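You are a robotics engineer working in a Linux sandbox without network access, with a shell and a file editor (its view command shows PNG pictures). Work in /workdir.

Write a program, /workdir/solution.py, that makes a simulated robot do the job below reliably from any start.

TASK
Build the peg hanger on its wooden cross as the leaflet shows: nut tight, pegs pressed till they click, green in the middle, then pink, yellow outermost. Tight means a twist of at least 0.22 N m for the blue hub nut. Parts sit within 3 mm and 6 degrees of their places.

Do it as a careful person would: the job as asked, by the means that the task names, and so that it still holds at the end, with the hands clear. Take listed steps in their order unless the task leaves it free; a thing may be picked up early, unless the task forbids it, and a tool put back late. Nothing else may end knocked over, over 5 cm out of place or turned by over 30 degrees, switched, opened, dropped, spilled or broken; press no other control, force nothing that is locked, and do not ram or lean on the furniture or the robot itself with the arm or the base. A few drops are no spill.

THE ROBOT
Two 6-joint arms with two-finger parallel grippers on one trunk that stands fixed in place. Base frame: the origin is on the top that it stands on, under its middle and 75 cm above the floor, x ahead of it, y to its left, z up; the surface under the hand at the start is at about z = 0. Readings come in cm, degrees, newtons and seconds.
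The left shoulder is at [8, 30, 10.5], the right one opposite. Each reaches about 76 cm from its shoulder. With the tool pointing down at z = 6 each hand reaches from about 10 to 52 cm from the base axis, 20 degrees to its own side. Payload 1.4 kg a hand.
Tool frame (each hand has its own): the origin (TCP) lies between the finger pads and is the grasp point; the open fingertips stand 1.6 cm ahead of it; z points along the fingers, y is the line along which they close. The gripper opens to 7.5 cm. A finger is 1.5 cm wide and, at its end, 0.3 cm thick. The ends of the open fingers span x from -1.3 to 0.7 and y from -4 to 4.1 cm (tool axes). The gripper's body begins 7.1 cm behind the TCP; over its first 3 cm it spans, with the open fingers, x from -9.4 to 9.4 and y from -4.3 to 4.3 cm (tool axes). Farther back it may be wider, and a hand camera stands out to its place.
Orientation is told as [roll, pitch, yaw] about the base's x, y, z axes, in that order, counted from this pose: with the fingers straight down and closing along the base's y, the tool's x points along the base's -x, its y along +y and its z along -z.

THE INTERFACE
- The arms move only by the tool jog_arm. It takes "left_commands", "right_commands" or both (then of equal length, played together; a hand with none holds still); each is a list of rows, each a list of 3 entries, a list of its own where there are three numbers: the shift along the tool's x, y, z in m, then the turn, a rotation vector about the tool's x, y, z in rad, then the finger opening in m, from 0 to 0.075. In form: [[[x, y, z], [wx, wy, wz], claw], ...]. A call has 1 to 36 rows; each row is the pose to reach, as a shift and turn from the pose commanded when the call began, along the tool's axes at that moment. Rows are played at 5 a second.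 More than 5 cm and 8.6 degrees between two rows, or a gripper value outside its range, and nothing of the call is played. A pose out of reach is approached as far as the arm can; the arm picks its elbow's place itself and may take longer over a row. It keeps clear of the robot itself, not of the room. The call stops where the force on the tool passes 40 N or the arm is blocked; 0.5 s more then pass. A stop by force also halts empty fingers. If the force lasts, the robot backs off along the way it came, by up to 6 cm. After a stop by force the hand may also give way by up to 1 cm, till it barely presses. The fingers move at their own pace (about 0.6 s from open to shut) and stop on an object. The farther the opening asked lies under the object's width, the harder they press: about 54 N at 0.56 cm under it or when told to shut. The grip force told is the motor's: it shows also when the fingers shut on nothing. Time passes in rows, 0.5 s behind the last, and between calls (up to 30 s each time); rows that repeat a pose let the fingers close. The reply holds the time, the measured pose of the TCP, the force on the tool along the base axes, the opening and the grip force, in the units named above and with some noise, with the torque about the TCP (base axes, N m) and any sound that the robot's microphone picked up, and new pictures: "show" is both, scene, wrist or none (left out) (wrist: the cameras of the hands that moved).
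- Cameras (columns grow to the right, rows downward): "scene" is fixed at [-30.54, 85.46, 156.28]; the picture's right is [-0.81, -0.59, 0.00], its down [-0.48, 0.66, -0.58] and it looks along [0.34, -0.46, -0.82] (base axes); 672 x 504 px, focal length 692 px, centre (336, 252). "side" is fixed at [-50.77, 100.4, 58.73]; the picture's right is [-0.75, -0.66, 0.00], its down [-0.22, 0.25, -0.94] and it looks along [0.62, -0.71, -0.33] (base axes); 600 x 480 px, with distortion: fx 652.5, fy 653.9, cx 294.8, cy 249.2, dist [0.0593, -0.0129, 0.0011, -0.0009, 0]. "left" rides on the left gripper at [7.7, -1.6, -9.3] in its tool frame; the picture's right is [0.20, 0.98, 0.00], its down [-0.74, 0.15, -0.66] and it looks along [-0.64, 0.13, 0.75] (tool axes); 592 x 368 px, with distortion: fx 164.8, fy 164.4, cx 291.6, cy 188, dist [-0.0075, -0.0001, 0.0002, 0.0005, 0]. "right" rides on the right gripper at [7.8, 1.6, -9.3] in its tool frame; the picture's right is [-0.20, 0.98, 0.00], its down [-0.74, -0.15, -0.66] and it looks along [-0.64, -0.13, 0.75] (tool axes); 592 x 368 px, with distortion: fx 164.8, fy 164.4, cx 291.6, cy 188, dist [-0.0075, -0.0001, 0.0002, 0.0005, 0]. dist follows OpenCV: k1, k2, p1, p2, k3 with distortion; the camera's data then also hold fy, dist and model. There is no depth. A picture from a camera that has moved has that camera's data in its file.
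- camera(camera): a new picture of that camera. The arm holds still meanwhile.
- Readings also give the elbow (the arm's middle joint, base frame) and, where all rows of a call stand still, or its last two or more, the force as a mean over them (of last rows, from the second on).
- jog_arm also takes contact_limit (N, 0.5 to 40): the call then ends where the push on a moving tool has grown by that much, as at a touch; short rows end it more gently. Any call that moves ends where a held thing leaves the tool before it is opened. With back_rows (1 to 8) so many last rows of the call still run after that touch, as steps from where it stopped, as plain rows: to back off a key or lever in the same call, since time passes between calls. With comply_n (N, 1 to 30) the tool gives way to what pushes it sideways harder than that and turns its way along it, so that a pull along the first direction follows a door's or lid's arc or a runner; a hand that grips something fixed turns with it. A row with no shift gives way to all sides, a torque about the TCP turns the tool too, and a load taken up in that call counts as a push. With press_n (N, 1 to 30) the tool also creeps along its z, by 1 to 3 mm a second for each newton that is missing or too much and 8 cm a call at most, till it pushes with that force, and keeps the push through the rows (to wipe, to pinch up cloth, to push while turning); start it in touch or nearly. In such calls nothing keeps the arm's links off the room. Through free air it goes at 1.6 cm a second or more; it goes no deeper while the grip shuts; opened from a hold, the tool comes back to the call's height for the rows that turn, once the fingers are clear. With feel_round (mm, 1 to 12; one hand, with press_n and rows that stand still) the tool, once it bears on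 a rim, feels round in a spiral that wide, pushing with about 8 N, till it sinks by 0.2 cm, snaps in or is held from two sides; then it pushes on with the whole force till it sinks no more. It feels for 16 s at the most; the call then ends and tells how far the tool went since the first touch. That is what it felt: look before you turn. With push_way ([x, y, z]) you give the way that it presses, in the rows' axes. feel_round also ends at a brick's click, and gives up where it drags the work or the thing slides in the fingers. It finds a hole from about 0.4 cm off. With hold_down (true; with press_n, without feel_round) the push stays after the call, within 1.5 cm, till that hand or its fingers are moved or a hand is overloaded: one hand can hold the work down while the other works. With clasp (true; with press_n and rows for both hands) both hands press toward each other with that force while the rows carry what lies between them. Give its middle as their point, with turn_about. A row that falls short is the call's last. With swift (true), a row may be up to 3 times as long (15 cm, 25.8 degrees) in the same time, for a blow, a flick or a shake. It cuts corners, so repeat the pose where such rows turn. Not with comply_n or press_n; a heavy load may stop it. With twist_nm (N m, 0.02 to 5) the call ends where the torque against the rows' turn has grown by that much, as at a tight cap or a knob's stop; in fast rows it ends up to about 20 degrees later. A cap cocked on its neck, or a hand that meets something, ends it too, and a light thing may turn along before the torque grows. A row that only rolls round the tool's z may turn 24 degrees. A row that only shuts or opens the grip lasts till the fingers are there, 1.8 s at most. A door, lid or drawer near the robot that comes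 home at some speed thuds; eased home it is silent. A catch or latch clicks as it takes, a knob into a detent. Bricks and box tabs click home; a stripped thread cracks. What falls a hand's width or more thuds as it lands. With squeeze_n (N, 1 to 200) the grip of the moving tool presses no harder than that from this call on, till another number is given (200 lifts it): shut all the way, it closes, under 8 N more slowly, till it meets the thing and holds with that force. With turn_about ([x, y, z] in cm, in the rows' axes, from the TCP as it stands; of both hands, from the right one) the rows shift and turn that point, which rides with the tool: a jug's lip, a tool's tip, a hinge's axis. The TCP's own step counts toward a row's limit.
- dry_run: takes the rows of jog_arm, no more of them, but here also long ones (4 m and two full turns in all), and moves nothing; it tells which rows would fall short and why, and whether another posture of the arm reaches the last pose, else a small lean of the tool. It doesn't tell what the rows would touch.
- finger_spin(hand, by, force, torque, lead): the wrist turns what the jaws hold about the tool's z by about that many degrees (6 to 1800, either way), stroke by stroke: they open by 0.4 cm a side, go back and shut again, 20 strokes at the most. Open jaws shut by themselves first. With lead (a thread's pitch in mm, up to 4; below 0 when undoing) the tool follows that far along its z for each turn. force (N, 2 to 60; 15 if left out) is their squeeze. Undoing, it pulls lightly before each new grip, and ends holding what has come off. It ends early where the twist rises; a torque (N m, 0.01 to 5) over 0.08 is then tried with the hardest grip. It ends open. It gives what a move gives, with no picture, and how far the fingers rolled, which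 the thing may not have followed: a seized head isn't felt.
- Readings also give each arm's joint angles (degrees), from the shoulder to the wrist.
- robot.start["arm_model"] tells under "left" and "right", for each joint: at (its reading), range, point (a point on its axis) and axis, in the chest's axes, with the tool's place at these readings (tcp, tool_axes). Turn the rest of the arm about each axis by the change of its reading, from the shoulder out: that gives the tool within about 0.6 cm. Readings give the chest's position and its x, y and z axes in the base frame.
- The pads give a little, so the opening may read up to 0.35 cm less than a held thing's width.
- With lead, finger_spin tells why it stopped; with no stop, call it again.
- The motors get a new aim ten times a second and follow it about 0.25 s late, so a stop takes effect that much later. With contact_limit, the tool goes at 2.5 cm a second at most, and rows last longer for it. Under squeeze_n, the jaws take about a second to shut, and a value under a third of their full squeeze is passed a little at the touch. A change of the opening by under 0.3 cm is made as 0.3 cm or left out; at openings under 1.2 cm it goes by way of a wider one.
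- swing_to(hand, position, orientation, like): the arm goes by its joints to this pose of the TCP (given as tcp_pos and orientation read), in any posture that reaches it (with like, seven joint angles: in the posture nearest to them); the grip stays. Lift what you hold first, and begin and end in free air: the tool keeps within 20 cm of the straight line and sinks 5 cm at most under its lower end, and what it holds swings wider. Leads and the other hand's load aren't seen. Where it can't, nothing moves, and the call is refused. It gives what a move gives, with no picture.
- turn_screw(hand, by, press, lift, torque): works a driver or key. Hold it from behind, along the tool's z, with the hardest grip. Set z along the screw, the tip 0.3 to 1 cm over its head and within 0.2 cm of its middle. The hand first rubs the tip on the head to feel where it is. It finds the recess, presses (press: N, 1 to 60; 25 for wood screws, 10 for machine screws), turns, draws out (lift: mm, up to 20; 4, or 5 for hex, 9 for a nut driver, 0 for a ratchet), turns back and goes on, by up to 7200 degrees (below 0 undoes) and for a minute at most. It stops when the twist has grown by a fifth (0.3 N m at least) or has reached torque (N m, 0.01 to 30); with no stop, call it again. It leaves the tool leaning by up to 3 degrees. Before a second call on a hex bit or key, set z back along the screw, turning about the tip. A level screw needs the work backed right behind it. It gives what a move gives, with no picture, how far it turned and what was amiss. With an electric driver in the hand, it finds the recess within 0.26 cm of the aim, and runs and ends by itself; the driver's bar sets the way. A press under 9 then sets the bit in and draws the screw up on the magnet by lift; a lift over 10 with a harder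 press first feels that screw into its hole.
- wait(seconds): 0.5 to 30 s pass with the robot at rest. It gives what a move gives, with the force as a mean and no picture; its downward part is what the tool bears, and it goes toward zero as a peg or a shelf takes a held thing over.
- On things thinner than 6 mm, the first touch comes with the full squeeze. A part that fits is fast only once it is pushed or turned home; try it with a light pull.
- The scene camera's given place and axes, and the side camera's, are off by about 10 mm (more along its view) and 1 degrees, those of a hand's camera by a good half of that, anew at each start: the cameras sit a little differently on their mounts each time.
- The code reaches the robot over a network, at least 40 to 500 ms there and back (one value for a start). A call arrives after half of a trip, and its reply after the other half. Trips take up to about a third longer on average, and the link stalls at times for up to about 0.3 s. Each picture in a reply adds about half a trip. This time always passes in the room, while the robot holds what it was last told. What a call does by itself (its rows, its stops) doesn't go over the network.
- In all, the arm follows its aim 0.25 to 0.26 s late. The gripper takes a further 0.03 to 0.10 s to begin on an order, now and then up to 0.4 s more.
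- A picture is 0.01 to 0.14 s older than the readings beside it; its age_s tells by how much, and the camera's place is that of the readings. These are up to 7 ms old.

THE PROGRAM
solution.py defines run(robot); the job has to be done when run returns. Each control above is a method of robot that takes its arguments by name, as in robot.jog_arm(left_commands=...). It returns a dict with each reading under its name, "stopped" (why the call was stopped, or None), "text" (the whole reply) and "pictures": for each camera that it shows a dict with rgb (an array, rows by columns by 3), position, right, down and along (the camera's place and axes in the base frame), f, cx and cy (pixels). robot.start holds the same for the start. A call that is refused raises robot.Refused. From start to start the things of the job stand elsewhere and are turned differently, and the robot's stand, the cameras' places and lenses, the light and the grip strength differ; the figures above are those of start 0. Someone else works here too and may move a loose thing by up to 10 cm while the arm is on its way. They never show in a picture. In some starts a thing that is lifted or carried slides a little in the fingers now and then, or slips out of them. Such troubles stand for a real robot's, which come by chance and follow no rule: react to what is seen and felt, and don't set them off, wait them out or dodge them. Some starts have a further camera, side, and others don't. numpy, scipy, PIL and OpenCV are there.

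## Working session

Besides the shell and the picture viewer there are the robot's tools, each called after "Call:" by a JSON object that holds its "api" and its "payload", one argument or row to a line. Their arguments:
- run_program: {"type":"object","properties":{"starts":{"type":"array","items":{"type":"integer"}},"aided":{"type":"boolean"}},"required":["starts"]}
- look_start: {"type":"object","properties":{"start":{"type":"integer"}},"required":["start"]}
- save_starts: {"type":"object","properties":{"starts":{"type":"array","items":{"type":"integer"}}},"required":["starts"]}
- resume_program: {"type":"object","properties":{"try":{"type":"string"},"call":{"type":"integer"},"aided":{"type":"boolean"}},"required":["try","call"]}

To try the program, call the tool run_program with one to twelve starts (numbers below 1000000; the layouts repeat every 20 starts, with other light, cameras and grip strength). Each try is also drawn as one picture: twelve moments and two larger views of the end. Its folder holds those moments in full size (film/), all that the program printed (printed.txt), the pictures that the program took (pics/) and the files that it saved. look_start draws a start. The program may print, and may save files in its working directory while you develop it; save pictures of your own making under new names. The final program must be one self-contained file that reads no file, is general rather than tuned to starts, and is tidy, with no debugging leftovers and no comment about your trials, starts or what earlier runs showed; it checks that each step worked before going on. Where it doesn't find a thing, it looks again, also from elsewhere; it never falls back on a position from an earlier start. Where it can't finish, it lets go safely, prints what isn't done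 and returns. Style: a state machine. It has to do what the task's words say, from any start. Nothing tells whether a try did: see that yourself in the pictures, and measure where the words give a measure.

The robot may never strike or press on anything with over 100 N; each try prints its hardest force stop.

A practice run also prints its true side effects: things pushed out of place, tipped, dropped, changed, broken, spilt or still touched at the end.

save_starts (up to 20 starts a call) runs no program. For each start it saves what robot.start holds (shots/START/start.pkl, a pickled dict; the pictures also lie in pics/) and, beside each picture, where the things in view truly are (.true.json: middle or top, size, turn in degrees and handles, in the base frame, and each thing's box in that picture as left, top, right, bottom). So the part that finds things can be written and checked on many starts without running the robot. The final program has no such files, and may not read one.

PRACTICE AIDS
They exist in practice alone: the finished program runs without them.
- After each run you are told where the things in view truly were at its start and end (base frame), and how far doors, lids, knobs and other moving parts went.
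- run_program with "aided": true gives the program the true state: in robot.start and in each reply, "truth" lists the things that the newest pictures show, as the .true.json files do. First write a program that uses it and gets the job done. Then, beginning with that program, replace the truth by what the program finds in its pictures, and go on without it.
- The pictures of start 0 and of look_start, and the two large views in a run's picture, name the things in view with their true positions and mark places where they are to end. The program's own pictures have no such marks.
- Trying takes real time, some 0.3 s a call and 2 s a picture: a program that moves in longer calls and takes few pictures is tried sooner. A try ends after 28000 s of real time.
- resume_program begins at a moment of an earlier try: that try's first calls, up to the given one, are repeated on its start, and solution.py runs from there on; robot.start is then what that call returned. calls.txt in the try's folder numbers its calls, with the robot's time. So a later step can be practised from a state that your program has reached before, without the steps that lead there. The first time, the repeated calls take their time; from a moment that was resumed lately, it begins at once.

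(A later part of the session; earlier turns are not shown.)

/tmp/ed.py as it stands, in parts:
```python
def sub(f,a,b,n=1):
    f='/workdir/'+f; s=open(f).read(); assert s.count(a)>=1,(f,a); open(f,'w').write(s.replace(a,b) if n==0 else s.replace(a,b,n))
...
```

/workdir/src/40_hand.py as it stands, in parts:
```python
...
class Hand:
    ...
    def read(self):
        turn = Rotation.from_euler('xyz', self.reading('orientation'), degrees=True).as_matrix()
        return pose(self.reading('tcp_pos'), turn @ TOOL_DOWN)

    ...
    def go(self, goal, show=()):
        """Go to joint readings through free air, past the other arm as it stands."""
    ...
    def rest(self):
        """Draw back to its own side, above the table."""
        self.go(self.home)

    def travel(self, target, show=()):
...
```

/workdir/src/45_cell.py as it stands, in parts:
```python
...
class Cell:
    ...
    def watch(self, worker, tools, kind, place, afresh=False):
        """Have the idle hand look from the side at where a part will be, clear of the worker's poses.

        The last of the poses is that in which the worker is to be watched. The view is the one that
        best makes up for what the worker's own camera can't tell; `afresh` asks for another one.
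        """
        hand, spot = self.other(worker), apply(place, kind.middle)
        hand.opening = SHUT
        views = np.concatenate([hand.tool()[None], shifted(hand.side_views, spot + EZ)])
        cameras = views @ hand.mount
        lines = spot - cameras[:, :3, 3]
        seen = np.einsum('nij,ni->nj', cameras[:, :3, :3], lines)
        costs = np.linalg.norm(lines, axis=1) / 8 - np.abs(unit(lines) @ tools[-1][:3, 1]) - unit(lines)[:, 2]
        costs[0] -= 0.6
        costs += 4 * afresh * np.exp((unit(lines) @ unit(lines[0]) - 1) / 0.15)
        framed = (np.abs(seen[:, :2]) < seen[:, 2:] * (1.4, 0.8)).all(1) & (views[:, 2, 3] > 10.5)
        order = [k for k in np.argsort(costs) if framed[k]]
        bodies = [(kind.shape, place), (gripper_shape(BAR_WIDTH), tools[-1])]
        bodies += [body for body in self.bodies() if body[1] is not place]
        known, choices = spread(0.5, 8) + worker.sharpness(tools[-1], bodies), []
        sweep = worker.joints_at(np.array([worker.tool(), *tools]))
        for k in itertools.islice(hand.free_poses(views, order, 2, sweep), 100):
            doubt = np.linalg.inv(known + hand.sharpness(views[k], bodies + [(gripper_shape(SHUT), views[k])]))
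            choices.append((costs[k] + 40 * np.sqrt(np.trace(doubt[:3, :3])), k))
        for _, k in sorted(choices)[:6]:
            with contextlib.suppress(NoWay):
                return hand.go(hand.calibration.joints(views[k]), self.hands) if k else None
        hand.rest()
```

```bash
cd /workdir && export OMP_NUM_THREADS=1 && python - <<'E'
exec(open('/workdir/dev/ed.py').read())
sub('src/40_hand.py','''        """Draw back to its own side, above the table."""
        self.go(self.home)
''','''        """Draw back to its own side, above the table; the other hand goes first if it is in the way."""
        try:
            self.go(self.home)
        except NoWay:
            other = self.cell.other(self)
            other.go(other.home)
            self.go(self.home)
''')
sub('src/45_cell.py','''        hand.rest()
''','''        return hand.go(hand.home)
''')
E
python dev/build.py; (timeout 570 python dev/mock.py 18 > /tmp/a.txt 2>&1 &  timeout 570 python dev/t24.py 18 1 2 3 5 7 8 10 11 12 14 16 17 19 > /tmp/b.txt 2>&1; wait); tail -5 /tmp/a.txt; cat /tmp/b.txt
```

```text
2156 lines
      yellow peg [ 0.34 11.79 12.51] y88.0 t0.4 | off [-0.   -0.01  0.01] y-92 t0 seat [-0.01  0.01  0.01] [0.1 0.2 0. ]
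      yellow peg [ -0.34 -11.76  12.51] y-91.3 t0.1 | off [0.   0.01 0.01] y-91 t0 seat [-0.01 -0.01 -0.01] [-0.   0.1  0.8]
      yellow peg [11.76 -0.31 12.51] y178.4 t0.2 | off [-0.02 -0.    0.01] y178 t0 seat [-0.04  0.   -0.02] [-0.   0.3  0.3]
END t=726 calls=404 cpu=337 rss=276 setbacks=0.3 {}
robot s 726.1999999999994 real 344.0337600708008
18 (30, -1) w2.6/llr/25 w0.7/llr/21 wD5.4/lRlr/26 w2.4/RLrrl/21 w6.9/Lrrl/21 b1.3/lRlr/20 g2.0/rLrl/21 p1.9/rLrl/25 p1.9/rrl/21 p1.2/rrl/25 p1.4/rLrl/25 y3.4/rrl/25 y3.1/Rllr/22 y1.0/rrl/29 y1.0/rLrl/21 32s
1 (30, 9) w0.8/llr/25 w0.8/llr/24 w3.0/lRlr/25 w1.0/llr/24 b0.9/lRlr/20 g2.9/Rllr/21 p1.4/Rllr/25 p2.6/Rllr/21 p1.6/rrl/25 p2.0/rLrl/21 y2.3/Rllr/25 y2.3/Rllr/25 y1.3/rrl/25 y2.1/rLrl/21 26s
2 (30, 4) w1.1/llr/25 w0.9/llr/21 w1.4/lRlr/27 w1.0/llr/23 b0.9/llr/20 g2.8/rLrl/21 p1.8/Rllr/25 p2.3/rLrl/21 p1.4/rrl/25 p1.4/rLrl/21 y4.1/rrl/21 y2.5/Rllr/25 y1.2/rrl/25 y1.3/rLrl/21 31s
3 (35, 9) w1.6/llr/18 w0.9/llr/24 w2.2/lRlr/27 w0.9/llr/24 b1.1/llr/20 g3.2/rLrl/21 p1.6/Rllr/25 p3.0/Rllr/21 p1.9/rrl/25 p2.4/rLrl/21 y3.7/Rllr/25 y3.3/Rllr/25 y1.7/rrl/25 y1.9/rLrl/21 38s
5 (35, 9) w1.1/llr/22 w1.1/llr/21 w1.1/lRlr/27 w2.0/llr/24 b1.0/llr/20 g2.7/rLrl/21 p1.6/Rllr/25 p3.0/Rllr/21 p1.9/rrl/25 p2.4/rLrl/21 y3.5/Rllr/25 y3.3/Rllr/25 y1.7/rrl/25 y1.9/rLrl/21 38s
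7 (35, -1) w2.8/llr/25 w1.0/llr/24 w3.0/llr/23 w6.8/llr/20 b1.4/lRlr/20 g2.7/rLrl/21 p2.3/rrl/21 p2.3/rrl/21 p1.5/rrl/25 p1.5/rrl/21 y4.1/rrl/21 y3.5/Rllr/22 y1.3/rrl/25 y1.3/rLrl/25 47s
8 (35, 4) w1.5/llr/25 w1.2/llr/24 w2.3/llr/25 w1.2/llr/24 b1.0/llr/20 g4.3/Rllr/21 p2.0/Rllr/21 p3.1/rLrl/21 p1.7/rrl/25 p2.0/rLrl/25 y5.1/rLrl/21 y2.8/Rllr/25 y1.5/rrl/25 y1.4/rLrl/21 43s
10 (35, 4) w1.7/llr/25 w3.6/llr/20 w2.9/lRlr/27 w1.1/llr/24 b1.3/llr/20 g2.3/rLrl/21 p2.0/Rllr/21 p3.1/rLrl/21 p1.7/rrl/25 p2.0/rLrl/25 y5.3/rLrl/21 y2.8/Rllr/25 y1.5/rrl/25 y1.4/rLrl/21 43s
11 (35, 4) w2.4/llr/25 w0.9/llr/20 wD5.7/llr/22 w2.5/RLrrl/21 w3.8/lRlr/24 b1.4/llr/20 g4.3/Rllr/21 p2.0/Rllr/21 p3.1/rLrl/21 p1.7/rrl/25 p2.0/rLrl/25 y5.1/rLrl/21 y2.8/Rllr/25 y1.5/rrl/25 y1.4/rLrl/21 57s
12 (35, 14) w0.9/llr/22 w0.6/llr/21 w1.2/lRlr/31 w1.0/llr/24 b0.8/llr/20 g2.9/Rllr/21 p2.2/Rllr/21 p1.2/Rllr/29 p2.5/rLrl/21 p2.1/Rllr/25 y2.3/Rllr/21 y2.7/Rllr/29 y1.9/rrl/25 y2.8/Rllr/21 44s
[array([[ 0.79,  0.47,  0.39,  6.04],
       [-0.61,  0.62,  0.49, 40.75],
       [-0.01, -0.63,  0.78,  0.53],
       [ 0.  ,  0.  ,  0.  ,  1.  ]])]
14 (30, 4) w1.4/llr/25 w0.7/llr/21 w2.0/lRlr/27 !!no white arm lies where a hand can take it !!no white arm lies where a hand can take it !!no white arm lies where a hand can take it !!no white arm lies where a hand can take it 30s
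16 (35, 4) w1.6/llr/25 w3.2/llr/21 w2.3/lRlr/25 w1.0/llr/24 b1.3/lRlr/20 g3.0/rLrl/21 p2.0/Rllr/21 p3.1/rLrl/21 p1.7/rrl/25 p2.0/rLrl/25 y5.4/rLrl/21 y2.8/Rllr/25 y1.5/rrl/25 y1.4/rLrl/21 43s
17 (35, 4) w1.4/llr/25 w1.0/llr/20 w1.4/lRlr/25 w1.1/llr/24 b1.0/llr/20 g4.3/Rllr/21 p2.0/Rllr/21 p3.1/rLrl/21 p1.7/rrl/25 p2.0/rLrl/25 y5.1/rLrl/21 y2.8/Rllr/25 y1.5/rrl/25 y1.4/rLrl/21 43s
19 (35, 4) w1.9/llr/25 w1.5/llr/24 w2.4/lRlr/25 w2.0/lRlr/24 b1.6/lRlr/20 g4.3/Rllr/21 p2.0/Rllr/21 p3.1/rLrl/21 p1.7/rrl/25 p2.0/rLrl/25 y5.1/rLrl/21 y2.8/Rllr/25 y1.5/rrl/25 y1.4/rLrl/21 41s
```

Call:
{"api": "run_program", "payload": {
  "starts": [44,55,58,56,51,49,42,43,57,59],
  "aided": true
}}

```text
start 44: the program ran to its end; ended at 926 s after 268 calls; force stops 0; side effects: none; picture: runs/013_start44/film.png
truly, at the start (base frame, cm): white hanger arm middle [33.2, 17.0, 2.7], turned 0.0 degrees; white hanger arm middle [14.5, 31.1, 0.7], turned 92.0 degrees; white hanger arm middle [33.2, 26.0, 2.7], turned 0.0 degrees; white hanger arm middle [33.0, 34.5, 1.8], turned 12.0 degrees; blue hub nut middle [20.1, 17.3, 2.3], turned 55.0 degrees; green hanger peg middle [36.5, -26.0, 4.5], turned -90.0 degrees; pink hanger peg middle [22.5, -20.0, 4.5], turned -90.0 degrees; pink hanger peg middle [22.5, -32.0, 4.5], turned -90.0 degrees; pink hanger peg middle [29.5, -26.0, 4.5], turned -90.0 degrees; pink hanger peg middle [36.5, -32.0, 4.5], turned -90.0 degrees; yellow hanger peg middle [22.5, -26.0, 4.5], turned -90.0 degrees; yellow hanger peg middle [29.5, -20.0, 4.5], turned -90.0 degrees; yellow hanger peg middle [29.5, -32.0, 4.5], turned -90.0 degrees; yellow hanger peg middle [36.5, -20.0, 4.5], turned -90.0 degrees; pale blue wash basin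 middle [53.0, -53.7, 5.0], turned -90.0 degrees; small orange t-shirt middle [52.9, -54.6, 3.6], its own corners (two of the hem, then the upper outer ends) [[61.5, -53.2, 0.6], [53.7, -55.0, 0.5], [48.1, -44.7, 0.5], [58.6, -62.0, 0.5]], the middle of its top edge [43.9, -51.8, 0.6], 21% lying open
truly, at the end (base frame, cm): white hanger arm middle [30.1, 6.2, 9.3], turned 89.0 degrees; white hanger arm middle [22.6, -9.7, 1.4], turned 120.0 degrees; white hanger arm middle [37.3, -1.1, 9.3], turned -1.0 degrees; white hanger arm middle [29.9, -8.1, 9.3], turned -92.0 degrees; blue hub nut middle [20.1, 17.3, 2.3], turned 55.0 degrees; green hanger peg middle [36.5, -26.0, 4.5], turned -90.0 degrees; pink hanger peg middle [22.5, -20.0, 4.5], turned -90.0 degrees; pink hanger peg middle [22.5, -32.0, 4.5], turned -90.0 degrees; pink hanger peg middle [29.5, -26.0, 4.5], turned -90.0 degrees; pink hanger peg middle [36.5, -32.0, 4.5], turned -90.0 degrees; yellow hanger peg middle [22.5, -26.0, 4.5], turned -90.0 degrees; yellow hanger peg middle [29.5, -20.0, 4.5], turned -90.0 degrees; yellow hanger peg middle [29.5, -32.0, 4.5], turned -90.0 degrees; yellow hanger peg middle [36.5, -20.0, 4.5], turned -90.0 degrees; small orange t-shirt middle [52.9, -54.6, 3.6], its own corners (two of the hem, then the upper outer ends) [[61.5, -53.2, 0.6], [53.7, -55.0, 0.5], [48.1, -44.7, 0.5], [58.6, -62.0, 0.5]], the middle of its top edge [43.9, -51.8, 0.6], 21% lying open; pale blue wash basin middle [53.0, -53.7, 5.0], turned -90.0 degrees
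truly, parts that move: clothes peg jaw turns from 0 (shut) to 18 (open) degrees: -0 at the start, -0 to -0 on the way, -0 at the end
Not done: a white arm is not on; a blue nut is not on; a green peg is not on; a pink peg is not on; a pink peg is not on; a pink peg is not on; a pink
END t=926 calls=268 cpu=242 rss=281 setbacks=8.1 {'FETCH: the other arm is in the way of the right hand': 3, 'FETCH: the fingers do not get over the white arm': 1}

start 55: the program ran to its end; ended at 696 s after 216 calls; force stops 0; side effects: hanger nut on the floor; picture: runs/013_start55/film.png
truly, at the start (base frame, cm): white hanger arm middle [33.2, 12.0, 2.7], turned 0.0 degrees; white hanger arm middle [35.4, 27.6, 1.4], turned -88.0 degrees; white hanger arm middle [20.0, 28.5, 1.8], turned 112.0 degrees; white hanger arm middle [15.4, 14.2, 1.6], turned -122.0 degrees; blue hub nut middle [28.8, 32.1, 1.9], turned 165.0 degrees; green hanger peg middle [36.5, -31.0, 4.5], turned -90.0 degrees; pink hanger peg middle [22.5, -25.0, 4.5], turned -90.0 degrees; pink hanger peg middle [22.5, -37.0, 4.5], turned -90.0 degrees; pink hanger peg middle [29.5, -31.0, 4.5], turned -90.0 degrees; pink hanger peg middle [36.5, -37.0, 4.5], turned -90.0 degrees; yellow hanger peg middle [22.5, -31.0, 4.5], turned -90.0 degrees; yellow hanger peg middle [29.5, -25.0, 4.5], turned -90.0 degrees; yellow hanger peg middle [29.5, -37.0, 4.5], turned -90.0 degrees; yellow hanger peg middle [36.5, -25.0, 4.5], turned -90.0 degrees; blue hanger hub middle [30.0, -6.0, 5.9], turned -90.0 degrees; peg hanger leaflet middle [56.5, -9.5, 13.3], turned -91.0 degrees
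truly, at the end (base frame, cm): white hanger arm middle [34.2, 25.7, 9.3], turned -13.0 degrees; white hanger arm middle [19.3, 23.1, 1.4], turned -43.0 degrees; white hanger arm middle [28.1, 35.0, 9.2], turned 70.0 degrees; white hanger arm middle [25.5, 20.7, 9.3], turned -104.0 degrees; blue hub nut middle [23.6, 20.4, -73.6], turned -13.0 degrees; green hanger peg middle [30.6, 5.2, 2.0], turned -1.0 degrees; pink hanger peg middle [11.4, 10.9, 1.7], turned -25.0 degrees; pink hanger peg middle [16.9, 1.4, 1.4], turned -17.0 degrees; pink hanger peg middle [24.4, 4.0, 1.7], turned -72.0 degrees; pink hanger peg middle [26.1, -8.4, 1.4], turned 138.0 degrees; yellow hanger peg middle [14.3, 0.4, 1.9], turned 7.0 degrees; yellow hanger peg middle [26.0, 10.4, 1.4], turned -49.0 degrees; yellow hanger peg middle [16.2, -3.4, 1.7], turned -67.0 degrees; yellow hanger peg middle [31.6, 11.1, 1.7], turned 49.0 degrees; blue hanger hub middle [27.3, 27.6, 5.9], turned -107.0 degrees; peg hanger board middle [27.3, 27.5, 4.1], turned -104.0 degrees
Not done: a white arm is not on; a blue nut is not on; a green peg is not on; a pink peg is not on; a pink peg is not on; a pink peg is not on; a pink
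END t=696 calls=216 cpu=171 rss=277 setbacks=12.9 {'FETCH: the fingers did not shut squarely on the white arm': 1, 'FETCH: the left hand has fallen short': 1, 'FETCH: the white arm is no longer where it was': 1, 'CHOOSE: no white arm is to be seen': 1}

start 58: the program ran to its end; ended at 1177 s after 519 calls; force stops 0; side effects: none; picture: runs/013_start58/film.png
truly, at the start (base frame, cm): white hanger arm middle [29.7, 39.0, 1.4], turned -120.0 degrees; white hanger arm middle [35.1, 17.6, 2.4], turned 130.0 degrees; white hanger arm middle [19.2, 33.6, 1.8], turned 100.0 degrees; white hanger arm middle [39.0, 36.4, 1.6], turned 142.0 degrees; blue hub nut middle [23.8, 18.4, 2.3], turned 167.0 degrees; green hanger peg middle [36.5, -26.0, 4.5], turned -90.0 degrees; pink hanger peg middle [22.5, -20.0, 4.5], turned -90.0 degrees; pink hanger peg middle [22.5, -32.0, 4.5], turned -90.0 degrees; pink hanger peg middle [29.5, -26.0, 4.5], turned -90.0 degrees; pink hanger peg middle [36.5, -32.0, 4.5], turned -90.0 degrees; yellow hanger peg middle [22.5, -26.0, 4.5], turned -90.0 degrees; yellow hanger peg middle [29.5, -20.0, 4.5], turned -90.0 degrees; yellow hanger peg middle [29.5, -32.0, 4.5], turned -90.0 degrees; yellow hanger peg middle [36.5, -20.0, 4.5], turned -90.0 degrees; pale blue wash basin middle [53.0, -53.7, 5.0], turned -90.0 degrees; small orange t-shirt middle [52.9, -54.6, 3.6], its own corners (two of the hem, then the upper outer ends) [[61.5, -53.2, 0.6], [53.7, -55.0, 0.5], [48.1, -44.7, 0.5], [58.6, -62.0, 0.5]], the middle of its top edge [43.9, -51.8, 0.6], 21% lying open
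truly, at the end (base frame, cm): white hanger arm middle [30.0, 6.1, 9.3], turned 90.0 degrees; white hanger arm middle [37.1, -0.9, 9.3], turned 2.0 degrees; white hanger arm middle [29.8, -8.2, 9.3], turned -91.0 degrees; white hanger arm middle [22.8, -0.9, 9.3], turned 180.0 degrees; blue hub nut middle [30.0, -1.0, 10.9], turned 97.0 degrees; green hanger peg middle [30.0, -1.0, 14.6], turned -89.0 degrees; pink hanger peg middle [29.8, -7.9, 12.5], turned -91.0 degrees; pink hanger peg middle [23.2, -0.9, 12.5], turned 0.0 degrees; pink hanger peg middle [36.8, -1.0, 12.5], turned -177.0 degrees; pink hanger peg middle [30.0, 5.7, 12.5], turned 90.0 degrees; yellow hanger peg middle [30.0, 10.7, 12.5], turned -89.0 degrees; yellow hanger peg middle [29.8, -12.9, 12.5], turned -90.0 degrees; yellow hanger peg middle [18.2, -0.9, 12.5], turned 0.0 degrees; yellow hanger peg middle [41.8, -0.8, 12.5], turned -178.0 degrees; clothes peg jaw middle [27.1, -77.8, 11.0], turned to -0.0 degrees (shut 0.0, open 18.0); clothes peg middle [28.2, -77.8, 11.0], turned -89.0 degrees
truly, parts that move: clothes peg jaw turns from 0 (shut) to 18 (open) degrees: -0 at the start, -0 to -0 on the way, -0 at the end
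The hanger is built.
END t=1177 calls=519 cpu=228 rss=276 setbacks=2.5 {'FETCH: the white arm is no longer where it was': 1}

start 56: the program ran to its end; ended at 1159 s after 528 calls; force stops 0; side effects: none; picture: runs/013_start56/film.png
truly, at the start (base frame, cm): white hanger arm middle [38.2, 22.0, 2.7], turned 0.0 degrees; white hanger arm middle [44.9, 42.8, 1.0], turned 11.0 degrees; white hanger arm middle [43.4, 31.7, 2.5], turned 59.0 degrees; white hanger arm middle [31.1, 38.6, 1.8], turned -176.0 degrees; blue hub nut middle [20.3, 23.1, 2.0], turned -14.0 degrees; green hanger peg middle [41.5, -21.0, 4.5], turned -90.0 degrees; pink hanger peg middle [27.5, -15.0, 4.5], turned -90.0 degrees; pink hanger peg middle [27.5, -27.0, 4.5], turned -90.0 degrees; pink hanger peg middle [34.5, -21.0, 4.5], turned -90.0 degrees; pink hanger peg middle [41.5, -27.0, 4.5], turned -90.0 degrees; yellow hanger peg middle [27.5, -21.0, 4.5], turned -90.0 degrees; yellow hanger peg middle [34.5, -15.0, 4.5], turned -90.0 degrees; yellow hanger peg middle [34.5, -27.0, 4.5], turned -90.0 degrees; yellow hanger peg middle [41.5, -15.0, 4.5], turned -90.0 degrees; blue hanger hub middle [35.0, 4.0, 5.9], turned -90.0 degrees; pale blue wash basin middle [58.0, -48.7, 5.0], turned -90.0 degrees
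truly, at the end (base frame, cm): white hanger arm middle [35.0, 11.1, 9.3], turned 91.0 degrees; white hanger arm middle [42.1, 3.8, 9.3], turned -1.0 degrees; white hanger arm middle [34.9, -3.2, 9.3], turned -89.0 degrees; white hanger arm middle [27.8, 4.0, 9.3], turned -179.0 degrees; blue hub nut middle [35.0, 4.0, 10.8], turned 178.0 degrees; green hanger peg middle [35.0, 4.0, 14.6], turned -88.0 degrees; pink hanger peg middle [41.7, 3.8, 12.5], turned -2.0 degrees; pink hanger peg middle [35.0, 10.8, 12.5], turned -90.0 degrees; pink hanger peg middle [28.2, 4.0, 12.5], turned 1.0 degrees; pink hanger peg middle [34.9, -2.8, 12.5], turned 91.0 degrees; yellow hanger peg middle [46.7, 3.7, 12.5], turned -1.0 degrees; yellow hanger peg middle [34.9, 15.8, 12.5], turned -89.0 degrees; yellow hanger peg middle [23.2, 3.9, 12.5], turned 3.0 degrees; yellow hanger peg middle [35.0, -7.8, 12.5], turned -89.0 degrees; clothes peg middle [24.9, -72.9, 11.0], turned -92.0 degrees; clothes peg jaw middle [23.8, -72.9, 11.0], turned to -0.0 degrees (shut 0.0, open 18.0)
truly, parts that move: tumble dryer water tank slides from 0 (shut) to 200 (open) mm: 0 at the start, 0 to 0 on the way, 0 at the end; clothes peg jaw turns from 0 (shut) to 18 (open) degrees: -0 at the start, -0 to -0 on the way, -0 at the end
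The hanger is built.
END t=1159 calls=528 cpu=237 rss=284 setbacks=3.1 {'SCREW: the arms have come too near each other': 1, 'FETCH: the pink peg is not between the fingers': 1}

start 51: the program ran to its end; ended at 1359 s after 513 calls; force stops 0; side effects: none; picture: runs/013_start51/film.png
truly, at the start (base frame, cm): white hanger arm middle [31.3, 26.8, 2.2], turned -123.0 degrees; white hanger arm middle [35.3, 42.0, 1.4], turned -26.0 degrees; white hanger arm middle [44.0, 28.7, 2.4], turned -167.0 degrees; white hanger arm middle [44.5, 34.7, 2.3], turned -161.0 degrees; blue hub nut middle [22.2, 27.5, 2.3], turned 29.0 degrees; green hanger peg middle [41.5, -21.0, 4.5], turned -90.0 degrees; pink hanger peg middle [27.5, -15.0, 4.5], turned -90.0 degrees; pink hanger peg middle [27.5, -27.0, 4.5], turned -90.0 degrees; pink hanger peg middle [34.5, -21.0, 4.5], turned -90.0 degrees; pink hanger peg middle [41.5, -27.0, 4.5], turned -90.0 degrees; yellow hanger peg middle [27.5, -21.0, 4.5], turned -90.0 degrees; yellow hanger peg middle [34.5, -15.0, 4.5], turned -90.0 degrees; yellow hanger peg middle [34.5, -27.0, 4.5], turned -90.0 degrees; yellow hanger peg middle [41.5, -15.0, 4.5], turned -90.0 degrees; blue hanger hub middle [35.0, 4.0, 5.9], turned -90.0 degrees; pale blue wash basin middle [58.0, -48.7, 5.0], turned -90.0 degrees
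truly, at the end (base frame, cm): white hanger arm middle [34.8, -3.0, 9.3], turned -92.0 degrees; white hanger arm middle [42.3, 3.8, 9.3], turned -3.0 degrees; white hanger arm middle [35.1, 11.2, 9.3], turned 91.0 degrees; white hanger arm middle [27.9, 4.0, 9.3], turned -178.0 degrees; blue hub nut middle [35.1, 4.1, 10.8], turned 13.0 degrees; green hanger peg middle [35.1, 4.1, 14.6], turned -89.0 degrees; pink hanger peg middle [28.3, 4.1, 12.5], turned -178.0 degrees; pink hanger peg middle [41.9, 3.9, 12.5], turned 177.0 degrees; pink hanger peg middle [34.9, -2.7, 12.5], turned 88.0 degrees; pink hanger peg middle [35.1, 10.9, 12.5], turned -89.0 degrees; yellow hanger peg middle [46.9, 3.6, 12.5], turned -2.0 degrees; yellow hanger peg middle [23.3, 3.9, 12.5], turned -177.0 degrees; yellow hanger peg middle [34.7, -7.7, 12.5], turned -92.0 degrees; yellow hanger peg middle [35.0, 15.9, 12.5], turned -90.0 degrees; clothes peg jaw middle [23.8, -72.9, 11.0], turned to -0.0 degrees (shut 0.0, open 18.0); clothes peg middle [24.9, -72.9, 11.0], turned -92.0 degrees
truly, parts that move: tumble dryer water tank slides from 0 (shut) to 200 (open) mm: 0 at the start, 0 to 0 on the way, 0 at the end; clothes peg jaw turns from 0 (shut) to 18 (open) degrees: -0 at the start, -0 to -0 on the way, -0 at the end
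The hanger is built.
END t=1359 calls=513 cpu=244 rss=278 setbacks=3.6 {'FETCH: the fingers do not get down to the pink peg': 1, 'FETCH: the pink peg is not between the fingers': 2}

start 49: the program ran to its end; ended at 1101 s after 472 calls; force stops 0; side effects: none; picture: runs/013_start49/film.png
truly, at the start (base frame, cm): white hanger arm middle [27.2, 47.0, 2.4], turned 1.0 degrees; white hanger arm middle [33.2, 36.5, 2.7], turned 0.0 degrees; white hanger arm middle [30.6, 51.4, 1.0], turned -4.0 degrees; white hanger arm middle [17.1, 43.6, 1.8], turned -4.0 degrees; blue hub nut middle [17.1, 32.2, 2.3], turned 171.0 degrees; green hanger peg middle [36.5, -11.0, 4.5], turned -90.0 degrees; pink hanger peg middle [22.5, -5.0, 4.5], turned -90.0 degrees; pink hanger peg middle [22.5, -17.0, 4.5], turned -90.0 degrees; pink hanger peg middle [29.5, -11.0, 4.5], turned -90.0 degrees; pink hanger peg middle [36.5, -17.0, 4.5], turned -90.0 degrees; yellow hanger peg middle [22.5, -11.0, 4.5], turned -90.0 degrees; yellow hanger peg middle [29.5, -5.0, 4.5], turned -90.0 degrees; yellow hanger peg middle [29.5, -17.0, 4.5], turned -90.0 degrees; yellow hanger peg middle [36.5, -5.0, 4.5], turned -90.0 degrees; blue hanger hub middle [30.0, 14.0, 5.9], turned -90.0 degrees; small orange t-shirt middle [52.9, -39.6, 3.6], its own corners (two of the hem, then the upper outer ends) [[61.5, -38.2, 0.6], [53.7, -40.0, 0.5], [48.1, -29.7, 0.5], [58.6, -47.0, 0.5]], the middle of its top edge [43.9, -36.8, 0.6], 21% lying open
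truly, at the end (base frame, cm): white hanger arm middle [30.0, 21.1, 9.3], turned 91.0 degrees; white hanger arm middle [37.1, 13.7, 9.3], turned -2.0 degrees; white hanger arm middle [22.8, 14.0, 9.3], turned -180.0 degrees; white hanger arm middle [29.7, 6.7, 9.3], turned -92.0 degrees; blue hub nut middle [29.9, 13.9, 10.9], turned -55.0 degrees; green hanger peg middle [29.9, 13.9, 14.6], turned -90.0 degrees; pink hanger peg middle [36.8, 13.7, 12.5], turned -2.0 degrees; pink hanger peg middle [23.2, 14.0, 12.5], turned 0.0 degrees; pink hanger peg middle [30.0, 20.7, 12.5], turned -90.0 degrees; pink hanger peg middle [29.8, 7.1, 12.5], turned -91.0 degrees; yellow hanger peg middle [18.2, 14.0, 12.5], turned -1.0 degrees; yellow hanger peg middle [29.9, 25.7, 12.5], turned 90.0 degrees; yellow hanger peg middle [29.6, 2.1, 12.5], turned -91.0 degrees; yellow hanger peg middle [41.8, 13.6, 12.5], turned -2.0 degrees; clothes peg jaw middle [27.1, -62.8, 11.0], turned to -0.0 degrees (shut 0.0, open 18.0); clothes peg middle [28.2, -62.8, 11.0], turned -89.0 degrees
truly, parts that move: clothes peg jaw turns from 0 (shut) to 18 (open) degrees: -0 at the start, -0 to -0 on the way, -0 at the end
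The hanger is built.
END t=1101 calls=472 cpu=201 rss=276 setbacks=4.0 {'FETCH: the fingers do not get down to the white arm': 2, 'FETCH: the fingers do not get over the green peg': 1}

start 42: the program ran to its end; ended at 1204 s after 451 calls; force stops 0; side effects: none; picture: runs/013_start42/film.png
truly, at the start (base frame, cm): white hanger arm middle [33.2, 22.0, 2.7], turned 0.0 degrees; white hanger arm middle [21.0, 26.1, 1.8], turned -124.0 degrees; white hanger arm middle [42.6, 31.1, 1.8], turned 130.0 degrees; white hanger arm middle [29.0, 36.8, 2.6], turned -10.0 degrees; blue hub nut middle [31.7, 46.5, 1.5], turned 82.0 degrees; green hanger peg middle [36.5, -21.0, 4.5], turned -90.0 degrees; pink hanger peg middle [22.5, -15.0, 4.5], turned -90.0 degrees; pink hanger peg middle [22.5, -27.0, 4.5], turned -90.0 degrees; pink hanger peg middle [29.5, -21.0, 4.5], turned -90.0 degrees; pink hanger peg middle [36.5, -27.0, 4.5], turned -90.0 degrees; yellow hanger peg middle [22.5, -21.0, 4.5], turned -90.0 degrees; yellow hanger peg middle [29.5, -15.0, 4.5], turned -90.0 degrees; yellow hanger peg middle [29.5, -27.0, 4.5], turned -90.0 degrees; yellow hanger peg middle [36.5, -15.0, 4.5], turned -90.0 degrees; pale blue wash basin middle [53.0, -48.7, 5.0], turned -90.0 degrees; small orange t-shirt middle [52.9, -49.6, 3.6], its own corners (two of the hem, then the upper outer ends) [[61.5, -48.2, 0.6], [53.7, -50.0, 0.5], [48.1, -39.7, 0.5], [58.6, -57.0, 0.5]], the middle of its top edge [43.9, -46.8, 0.6], 21% lying open
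truly, at the end (base frame, cm): white hanger arm middle [37.2, 3.9, 9.3], turned 1.0 degrees; white hanger arm middle [22.9, 4.1, 9.3], turned -180.0 degrees; white hanger arm middle [30.1, 11.1, 9.3], turned 90.0 degrees; white hanger arm middle [29.8, -3.1, 9.3], turned -90.0 degrees; blue hub nut middle [30.0, 4.0, 10.9], turned 157.0 degrees; green hanger peg middle [30.0, 4.0, 14.6], turned -89.0 degrees; pink hanger peg middle [36.8, 3.9, 12.5], turned 0.0 degrees; pink hanger peg middle [29.8, -2.8, 12.5], turned -90.0 degrees; pink hanger peg middle [30.1, 10.8, 12.5], turned -91.0 degrees; pink hanger peg middle [23.3, 4.1, 12.5], turned 0.0 degrees; yellow hanger peg middle [41.8, 4.0, 12.5], turned 0.0 degrees; yellow hanger peg middle [29.8, -7.8, 12.5], turned -89.0 degrees; yellow hanger peg middle [30.1, 15.8, 12.5], turned -90.0 degrees; yellow hanger peg middle [18.3, 4.1, 12.5], turned 0.0 degrees; clothes peg jaw middle [27.1, -72.8, 11.0], turned to -0.0 degrees (shut 0.0, open 18.0); clothes peg middle [28.2, -72.8, 11.0], turned -89.0 degrees
truly, parts that move: clothes peg jaw turns from 0 (shut) to 18 (open) degrees: -0 at the start, -0 to -0 on the way, -0 at the end
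The hanger is built.
END t=1204 calls=451 cpu=205 rss=283 setbacks=1.0 {'FETCH: the fingers do not get over the yellow peg': 1}

start 43: the program ran to its end; ended at 989 s after 456 calls; force stops 0; side effects: none; picture: runs/013_start43/film.png
truly, at the start (base frame, cm): white hanger arm middle [26.2, 27.5, 1.8], turned -167.0 degrees; white hanger arm middle [27.4, 41.3, 1.8], turned -79.0 degrees; white hanger arm middle [44.2, 31.1, 2.4], turned 0.0 degrees; white hanger arm middle [26.1, 33.1, 1.8], turned -177.0 degrees; blue hub nut middle [43.6, 49.3, 1.5], turned -32.0 degrees; green hanger peg middle [41.5, -16.0, 4.5], turned -90.0 degrees; pink hanger peg middle [27.5, -10.0, 4.5], turned -90.0 degrees; pink hanger peg middle [27.5, -22.0, 4.5], turned -90.0 degrees; pink hanger peg middle [34.5, -16.0, 4.5], turned -90.0 degrees; pink hanger peg middle [41.5, -22.0, 4.5], turned -90.0 degrees; yellow hanger peg middle [27.5, -16.0, 4.5], turned -90.0 degrees; yellow hanger peg middle [34.5, -10.0, 4.5], turned -90.0 degrees; yellow hanger peg middle [34.5, -22.0, 4.5], turned -90.0 degrees; yellow hanger peg middle [41.5, -10.0, 4.5], turned -90.0 degrees; blue hanger hub middle [35.0, 9.0, 5.9], turned -90.0 degrees; peg hanger board middle [35.0, 9.0, 4.1], turned -90.0 degrees
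truly, at the end (base frame, cm): white hanger arm middle [27.8, 9.1, 9.3], turned -180.0 degrees; white hanger arm middle [34.8, 1.8, 9.3], turned -90.0 degrees; white hanger arm middle [42.1, 8.8, 9.3], turned 0.0 degrees; white hanger arm middle [35.1, 16.1, 9.3], turned 90.0 degrees; blue hub nut middle [35.0, 8.9, 10.8], turned -140.0 degrees; green hanger peg middle [35.0, 8.9, 14.6], turned -89.0 degrees; pink hanger peg middle [41.8, 8.8, 12.5], turned -2.0 degrees; pink hanger peg middle [35.1, 15.7, 12.5], turned -91.0 degrees; pink hanger peg middle [34.8, 2.1, 12.5], turned -89.0 degrees; pink hanger peg middle [28.2, 9.1, 12.5], turned 1.0 degrees; yellow hanger peg middle [46.8, 8.8, 12.5], turned -1.0 degrees; yellow hanger peg middle [34.7, -2.9, 12.5], turned -90.0 degrees; yellow hanger peg middle [23.2, 9.1, 12.5], turned 180.0 degrees; yellow hanger peg middle [35.1, 20.7, 12.5], turned -91.0 degrees; clothes peg middle [24.9, -67.9, 11.0], turned -92.0 degrees; clothes peg jaw middle [23.8, -67.9, 11.0], turned to -0.0 degrees (shut 0.0, open 18.0)
truly, parts that move: clothes peg jaw turns from 0 (shut) to 18 (open) degrees: -0 at the start, -0 to -0 on the way, -0 at the end
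The hanger is built.
END t=989 calls=456 cpu=185 rss=278 setbacks=1.0 {'PRESS: the arms have come too near each other': 1}

start 57: the program ran to its end; ended at 1084 s after 485 calls; force stops 0; side effects: none; picture: runs/013_start57/film.png
truly, at the start (base frame, cm): white hanger arm middle [44.0, 22.4, 2.4], turned -175.0 degrees; white hanger arm middle [38.2, 26.5, 2.7], turned 0.0 degrees; white hanger arm middle [47.9, 34.3, 1.8], turned -70.0 degrees; white hanger arm middle [41.6, 43.7, 1.5], turned 88.0 degrees; blue hub nut middle [34.0, 40.9, 2.1], turned 103.0 degrees; green hanger peg middle [41.5, -21.0, 4.5], turned -90.0 degrees; pink hanger peg middle [27.5, -15.0, 4.5], turned -90.0 degrees; pink hanger peg middle [27.5, -27.0, 4.5], turned -90.0 degrees; pink hanger peg middle [34.5, -21.0, 4.5], turned -90.0 degrees; pink hanger peg middle [41.5, -27.0, 4.5], turned -90.0 degrees; yellow hanger peg middle [27.5, -21.0, 4.5], turned -90.0 degrees; yellow hanger peg middle [34.5, -15.0, 4.5], turned -90.0 degrees; yellow hanger peg middle [34.5, -27.0, 4.5], turned -90.0 degrees; yellow hanger peg middle [41.5, -15.0, 4.5], turned -90.0 degrees; blue hanger hub middle [35.0, 4.0, 5.9], turned -90.0 degrees; pale blue wash basin middle [58.0, -48.7, 5.0], turned -90.0 degrees
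truly, at the end (base frame, cm): white hanger arm middle [35.1, 11.1, 9.3], turned 91.0 degrees; white hanger arm middle [34.9, -3.2, 9.3], turned -89.0 degrees; white hanger arm middle [27.8, 4.1, 9.3], turned -179.0 degrees; white hanger arm middle [42.1, 3.9, 9.3], turned 1.0 degrees; blue hub nut middle [35.0, 4.0, 10.9], turned 94.0 degrees; green hanger peg middle [35.0, 4.0, 14.6], turned -89.0 degrees; pink hanger peg middle [41.8, 3.9, 12.5], turned 1.0 degrees; pink hanger peg middle [35.1, 10.7, 12.5], turned -89.0 degrees; pink hanger peg middle [34.9, -2.8, 12.5], turned 91.0 degrees; pink hanger peg middle [28.2, 4.1, 12.5], turned 0.0 degrees; yellow hanger peg middle [46.8, 4.0, 12.5], turned 0.0 degrees; yellow hanger peg middle [35.0, -7.8, 12.5], turned -88.0 degrees; yellow hanger peg middle [23.2, 4.0, 12.5], turned 1.0 degrees; yellow hanger peg middle [35.0, 15.7, 12.5], turned -92.0 degrees; clothes peg jaw middle [23.8, -72.9, 11.0], turned to -0.0 degrees (shut 0.0, open 18.0); clothes peg middle [24.9, -72.9, 11.0], turned -92.0 degrees
truly, parts that move: clothes peg jaw turns from 0 (shut) to 18 (open) degrees: -0 at the start, -0 to -0 on the way, -0 at the end
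The hanger is built.
END t=1084 calls=485 cpu=201 rss=280 setbacks=3.0 {'PRESS: the arms have come too near each other': 1, 'FETCH: the pink peg is not between the fingers': 1}

start 59: the program ran to its end; ended at 929 s after 440 calls; force stops 0; side effects: none; picture: runs/013_start59/film.png
truly, at the start (base frame, cm): white hanger arm middle [48.0, 33.2, 1.8], turned 79.0 degrees; white hanger arm middle [37.0, 26.5, 2.2], turned 75.0 degrees; white hanger arm middle [27.3, 22.7, 1.8], turned 122.0 degrees; white hanger arm middle [36.4, 41.6, 1.5], turned 149.0 degrees; blue hub nut middle [20.7, 33.9, 2.1], turned -118.0 degrees; green hanger peg middle [41.5, -21.0, 4.5], turned -90.0 degrees; pink hanger peg middle [27.5, -15.0, 4.5], turned -90.0 degrees; pink hanger peg middle [27.5, -27.0, 4.5], turned -90.0 degrees; pink hanger peg middle [34.5, -21.0, 4.5], turned -90.0 degrees; pink hanger peg middle [41.5, -27.0, 4.5], turned -90.0 degrees; yellow hanger peg middle [27.5, -21.0, 4.5], turned -90.0 degrees; yellow hanger peg middle [34.5, -15.0, 4.5], turned -90.0 degrees; yellow hanger peg middle [34.5, -27.0, 4.5], turned -90.0 degrees; yellow hanger peg middle [41.5, -15.0, 4.5], turned -90.0 degrees; blue hanger hub middle [35.0, 4.0, 5.9], turned -90.0 degrees; pale blue wash basin middle [58.0, -48.7, 5.0], turned -90.0 degrees
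truly, at the end (base frame, cm): white hanger arm middle [34.8, -3.1, 9.3], turned -91.0 degrees; white hanger arm middle [42.2, 3.9, 9.3], turned 0.0 degrees; white hanger arm middle [27.9, 4.2, 9.3], turned -179.0 degrees; white hanger arm middle [35.2, 11.2, 9.3], turned 90.0 degrees; blue hub nut middle [35.0, 4.1, 10.9], turned 1.0 degrees; green hanger peg middle [35.0, 4.1, 14.6], turned -89.0 degrees; pink hanger peg middle [41.8, 3.9, 12.5], turned 0.0 degrees; pink hanger peg middle [34.8, -2.7, 12.5], turned -90.0 degrees; pink hanger peg middle [35.2, 10.8, 12.5], turned -89.0 degrees; pink hanger peg middle [28.2, 4.2, 12.5], turned -179.0 degrees; yellow hanger peg middle [35.1, 15.8, 12.5], turned -90.0 degrees; yellow hanger peg middle [34.8, -7.7, 12.5], turned -89.0 degrees; yellow hanger peg middle [23.2, 4.1, 12.5], turned 1.0 degrees; yellow hanger peg middle [46.8, 4.0, 12.5], turned 178.0 degrees; clothes peg jaw middle [23.8, -72.9, 11.0], turned to -0.0 degrees (shut 0.0, open 18.0); clothes peg middle [24.9, -72.9, 11.0], turned -92.0 degrees
truly, parts that move: clothes peg jaw turns from 0 (shut) to 18 (open) degrees: -0 at the start, -0 to -0 on the way, -0 at the end; tumble dryer water tank slides from 0 (shut) to 200 (open) mm: 0 at the start, 0 to 0 on the way, 0 at the end
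The hanger is built.
END t=929 calls=440 cpu=184 rss=283 setbacks=0.0 {}
```

```bash
cd /workdir && cp -r src /tmp/src_013 && grep -v "^      \|push\|sight" runs/013_start55/trace.txt | cut -c1-220 | sed -n 1,200p | awk '/n=(8|9)[0-9] |n=[12][0-9][0-9] /{f=1} f' | head -90
```

```text
RECOVER n=81 t=213 cpu=75 
SURVEY n=83 t=216 cpu=75 
    measure 88 yellow peg sup 0.65/20 [ -7.52 -25.02   4.52] y89.3 t0.3 | off [-0.02 -0.02  0.02] y-90.0 t0
CHOOSE n=88 t=236 cpu=78 
FETCH n=88 t=236 cpu=81 left white arm cost 36.0 DETOUR grasp [2.4  1.45 0.55] lean 4/20 open 3.3 end [-8.72 16.01  1.92]
    shut 94 0.99 52.2
SET_DOWN n=96 t=253 cpu=82 left white arm cost 36.0 DETOUR grasp [2.4  1.45 0.55] lean 4/20 open 3.3 end [-8.72 16.01  1.92]
    ! 98 None None OUT OF REACH
SURVEY n=104 t=270 cpu=85 
CHOOSE n=112 t=300 cpu=94 
FETCH n=112 t=300 cpu=97 right white arm cost 33.8 DETOUR grasp [6.2  1.44 0.55] lean 3/20 open 3.3 end [-8.72 -4.99  1.92]
    shut 119 1.02 52.6
SET_DOWN n=121 t=328 cpu=98 right white arm cost 33.8 DETOUR grasp [6.2  1.44 0.55] lean 4/20 open 3.3 end [-8.72 -4.99  1.92]
SURVEY n=128 t=346 cpu=102 
CHOOSE n=137 t=387 cpu=117 
FETCH n=137 t=387 cpu=120 right white arm cost 35.0 DETOUR grasp [6.45 1.15 0.55] lean 1/20 open 3.3 end [-10.49  -3.39   1.92]
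    shut 141 0.99 52.1
SET_DOWN n=143 t=409 cpu=121 right white arm cost 35.0 DETOUR grasp [6.45 1.15 0.55] lean 2/20 open 3.3 end [-10.49  -3.39   1.92]
SURVEY n=150 t=425 cpu=124 
CHOOSE n=158 t=461 cpu=139 
FETCH n=158 t=461 cpu=142 left white arm cost 39.0 DETOUR grasp [2.1  1.42 0.55] lean 15/25 open 3.3 end [-8.72 -4.99  1.92]
FETCH: the left hand has fallen short
RECOVER n=162 t=482 cpu=142 
SURVEY n=163 t=484 cpu=142 
    ! 164 thud, thud None 
    look 167 right located False [0. 0. 0.] [0. 0. 0.]
    look 168 right located False [0. 0. 0.] [0. 0. 0.]
    look 170 left located False [0. 0. 0.] [0. 0. 0.]
    look 171 left located False [0. 0. 0.] [0. 0. 0.]
    look 172 right located False [0. 0. 0.] [0. 0. 0.]
    look 173 right located False [0. 0. 0.] [0. 0. 0.]
    look 175 left located False [0. 0. 0.] [0. 0. 0.]
    look 176 left located False [0. 0. 0.] [0. 0. 0.]
    look 177 right located False [0. 0. 0.] [0. 0. 0.]
    look 178 right located False [0. 0. 0.] [0. 0. 0.]
    look 179 left located False [0. 0. 0.] [0. 0. 0.]
    look 180 left located False [0. 0. 0.] [0. 0. 0.]
    look 181 right located False [0. 0. 0.] [0. 0. 0.]
    look 182 right located False [0. 0. 0.] [0. 0. 0.]
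    look 183 left located False [0. 0. 0.] [0. 0. 0.]
    look 184 left located False [0. 0. 0.] [0. 0. 0.]
CHOOSE n=184 t=567 cpu=153 
FETCH n=184 t=567 cpu=156 left white arm cost 38.6 DETOUR grasp [5.81 1.33 0.55] lean 27/34 open 3.3 end [-8.72 -4.99  1.92]
    look 186 left located False [0. 0. 0.] [0. 0. 0.]
FETCH: the white arm is no longer where it was
RECOVER n=186 t=578 cpu=158 
SURVEY n=187 t=580 cpu=158 
    look 189 right located False [0. 0. 0.] [0. 0. 0.]
    look 190 right located False [0. 0. 0.] [0. 0. 0.]
    look 191 right located False [0. 0. 0.] [0. 0. 0.]
    look 192 right located False [0. 0. 0.] [0. 0. 0.]
    look 193 left located False [0. 0. 0.] [0. 0. 0.]
    look 194 left located False [0. 0. 0.] [0. 0. 0.]
    look 195 left located False [0. 0. 0.] [0. 0. 0.]
    look 196 left located False [0. 0. 0.] [0. 0. 0.]
    look 197 right located False [0. 0. 0.] [0. 0. 0.]
    look 199 right located False [0. 0. 0.] [0. 0. 0.]
    look 200 left located False [0. 0. 0.] [0. 0. 0.]
    look 202 left located False [0. 0. 0.] [0. 0. 0.]
    look 203 left located False [0. 0. 0.] [0. 0. 0.]
    look 204 right located False [0. 0. 0.] [0. 0. 0.]
    look 205 right located False [0. 0. 0.] [0. 0. 0.]
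    look 206 right located False [0. 0. 0.] [0. 0. 0.]
    look 208 left located False [0. 0. 0.] [0. 0. 0.]
    look 209 left located False [0. 0. 0.] [0. 0. 0.]
    look 210 right located False [0. 0. 0.] [0. 0. 0.]
    look 211 right located False [0. 0. 0.] [0. 0. 0.]
    look 212 right located False [0. 0. 0.] [0. 0. 0.]
    look 213 left located False [0. 0. 0.] [0. 0. 0.]
    look 214 left located False [0. 0. 0.] [0. 0. 0.]
CHOOSE n=214 t=689 cpu=170 
CHOOSE: no white arm is to be seen
FINISH n=214 t=689 cpu=170 
RECOVER n=214 t=689 cpu=170 
Not done: a white arm is not on; a blue nut is not on; a green peg is not on; a pink peg is not on; a pink peg is not on; a pink peg is not on; a pink peg is not on; a yellow peg is not on; a yellow peg is not on; a yell
END t=696 calls=216 cpu=171 rss=277 setbacks=12.9 {'FETCH: the fingers did not shut squarely on the white arm': 1, 'FETCH: the left hand has fallen short': 1, 'FETCH: the white arm is no longer where it was': 1, 'CHOOSE:
```

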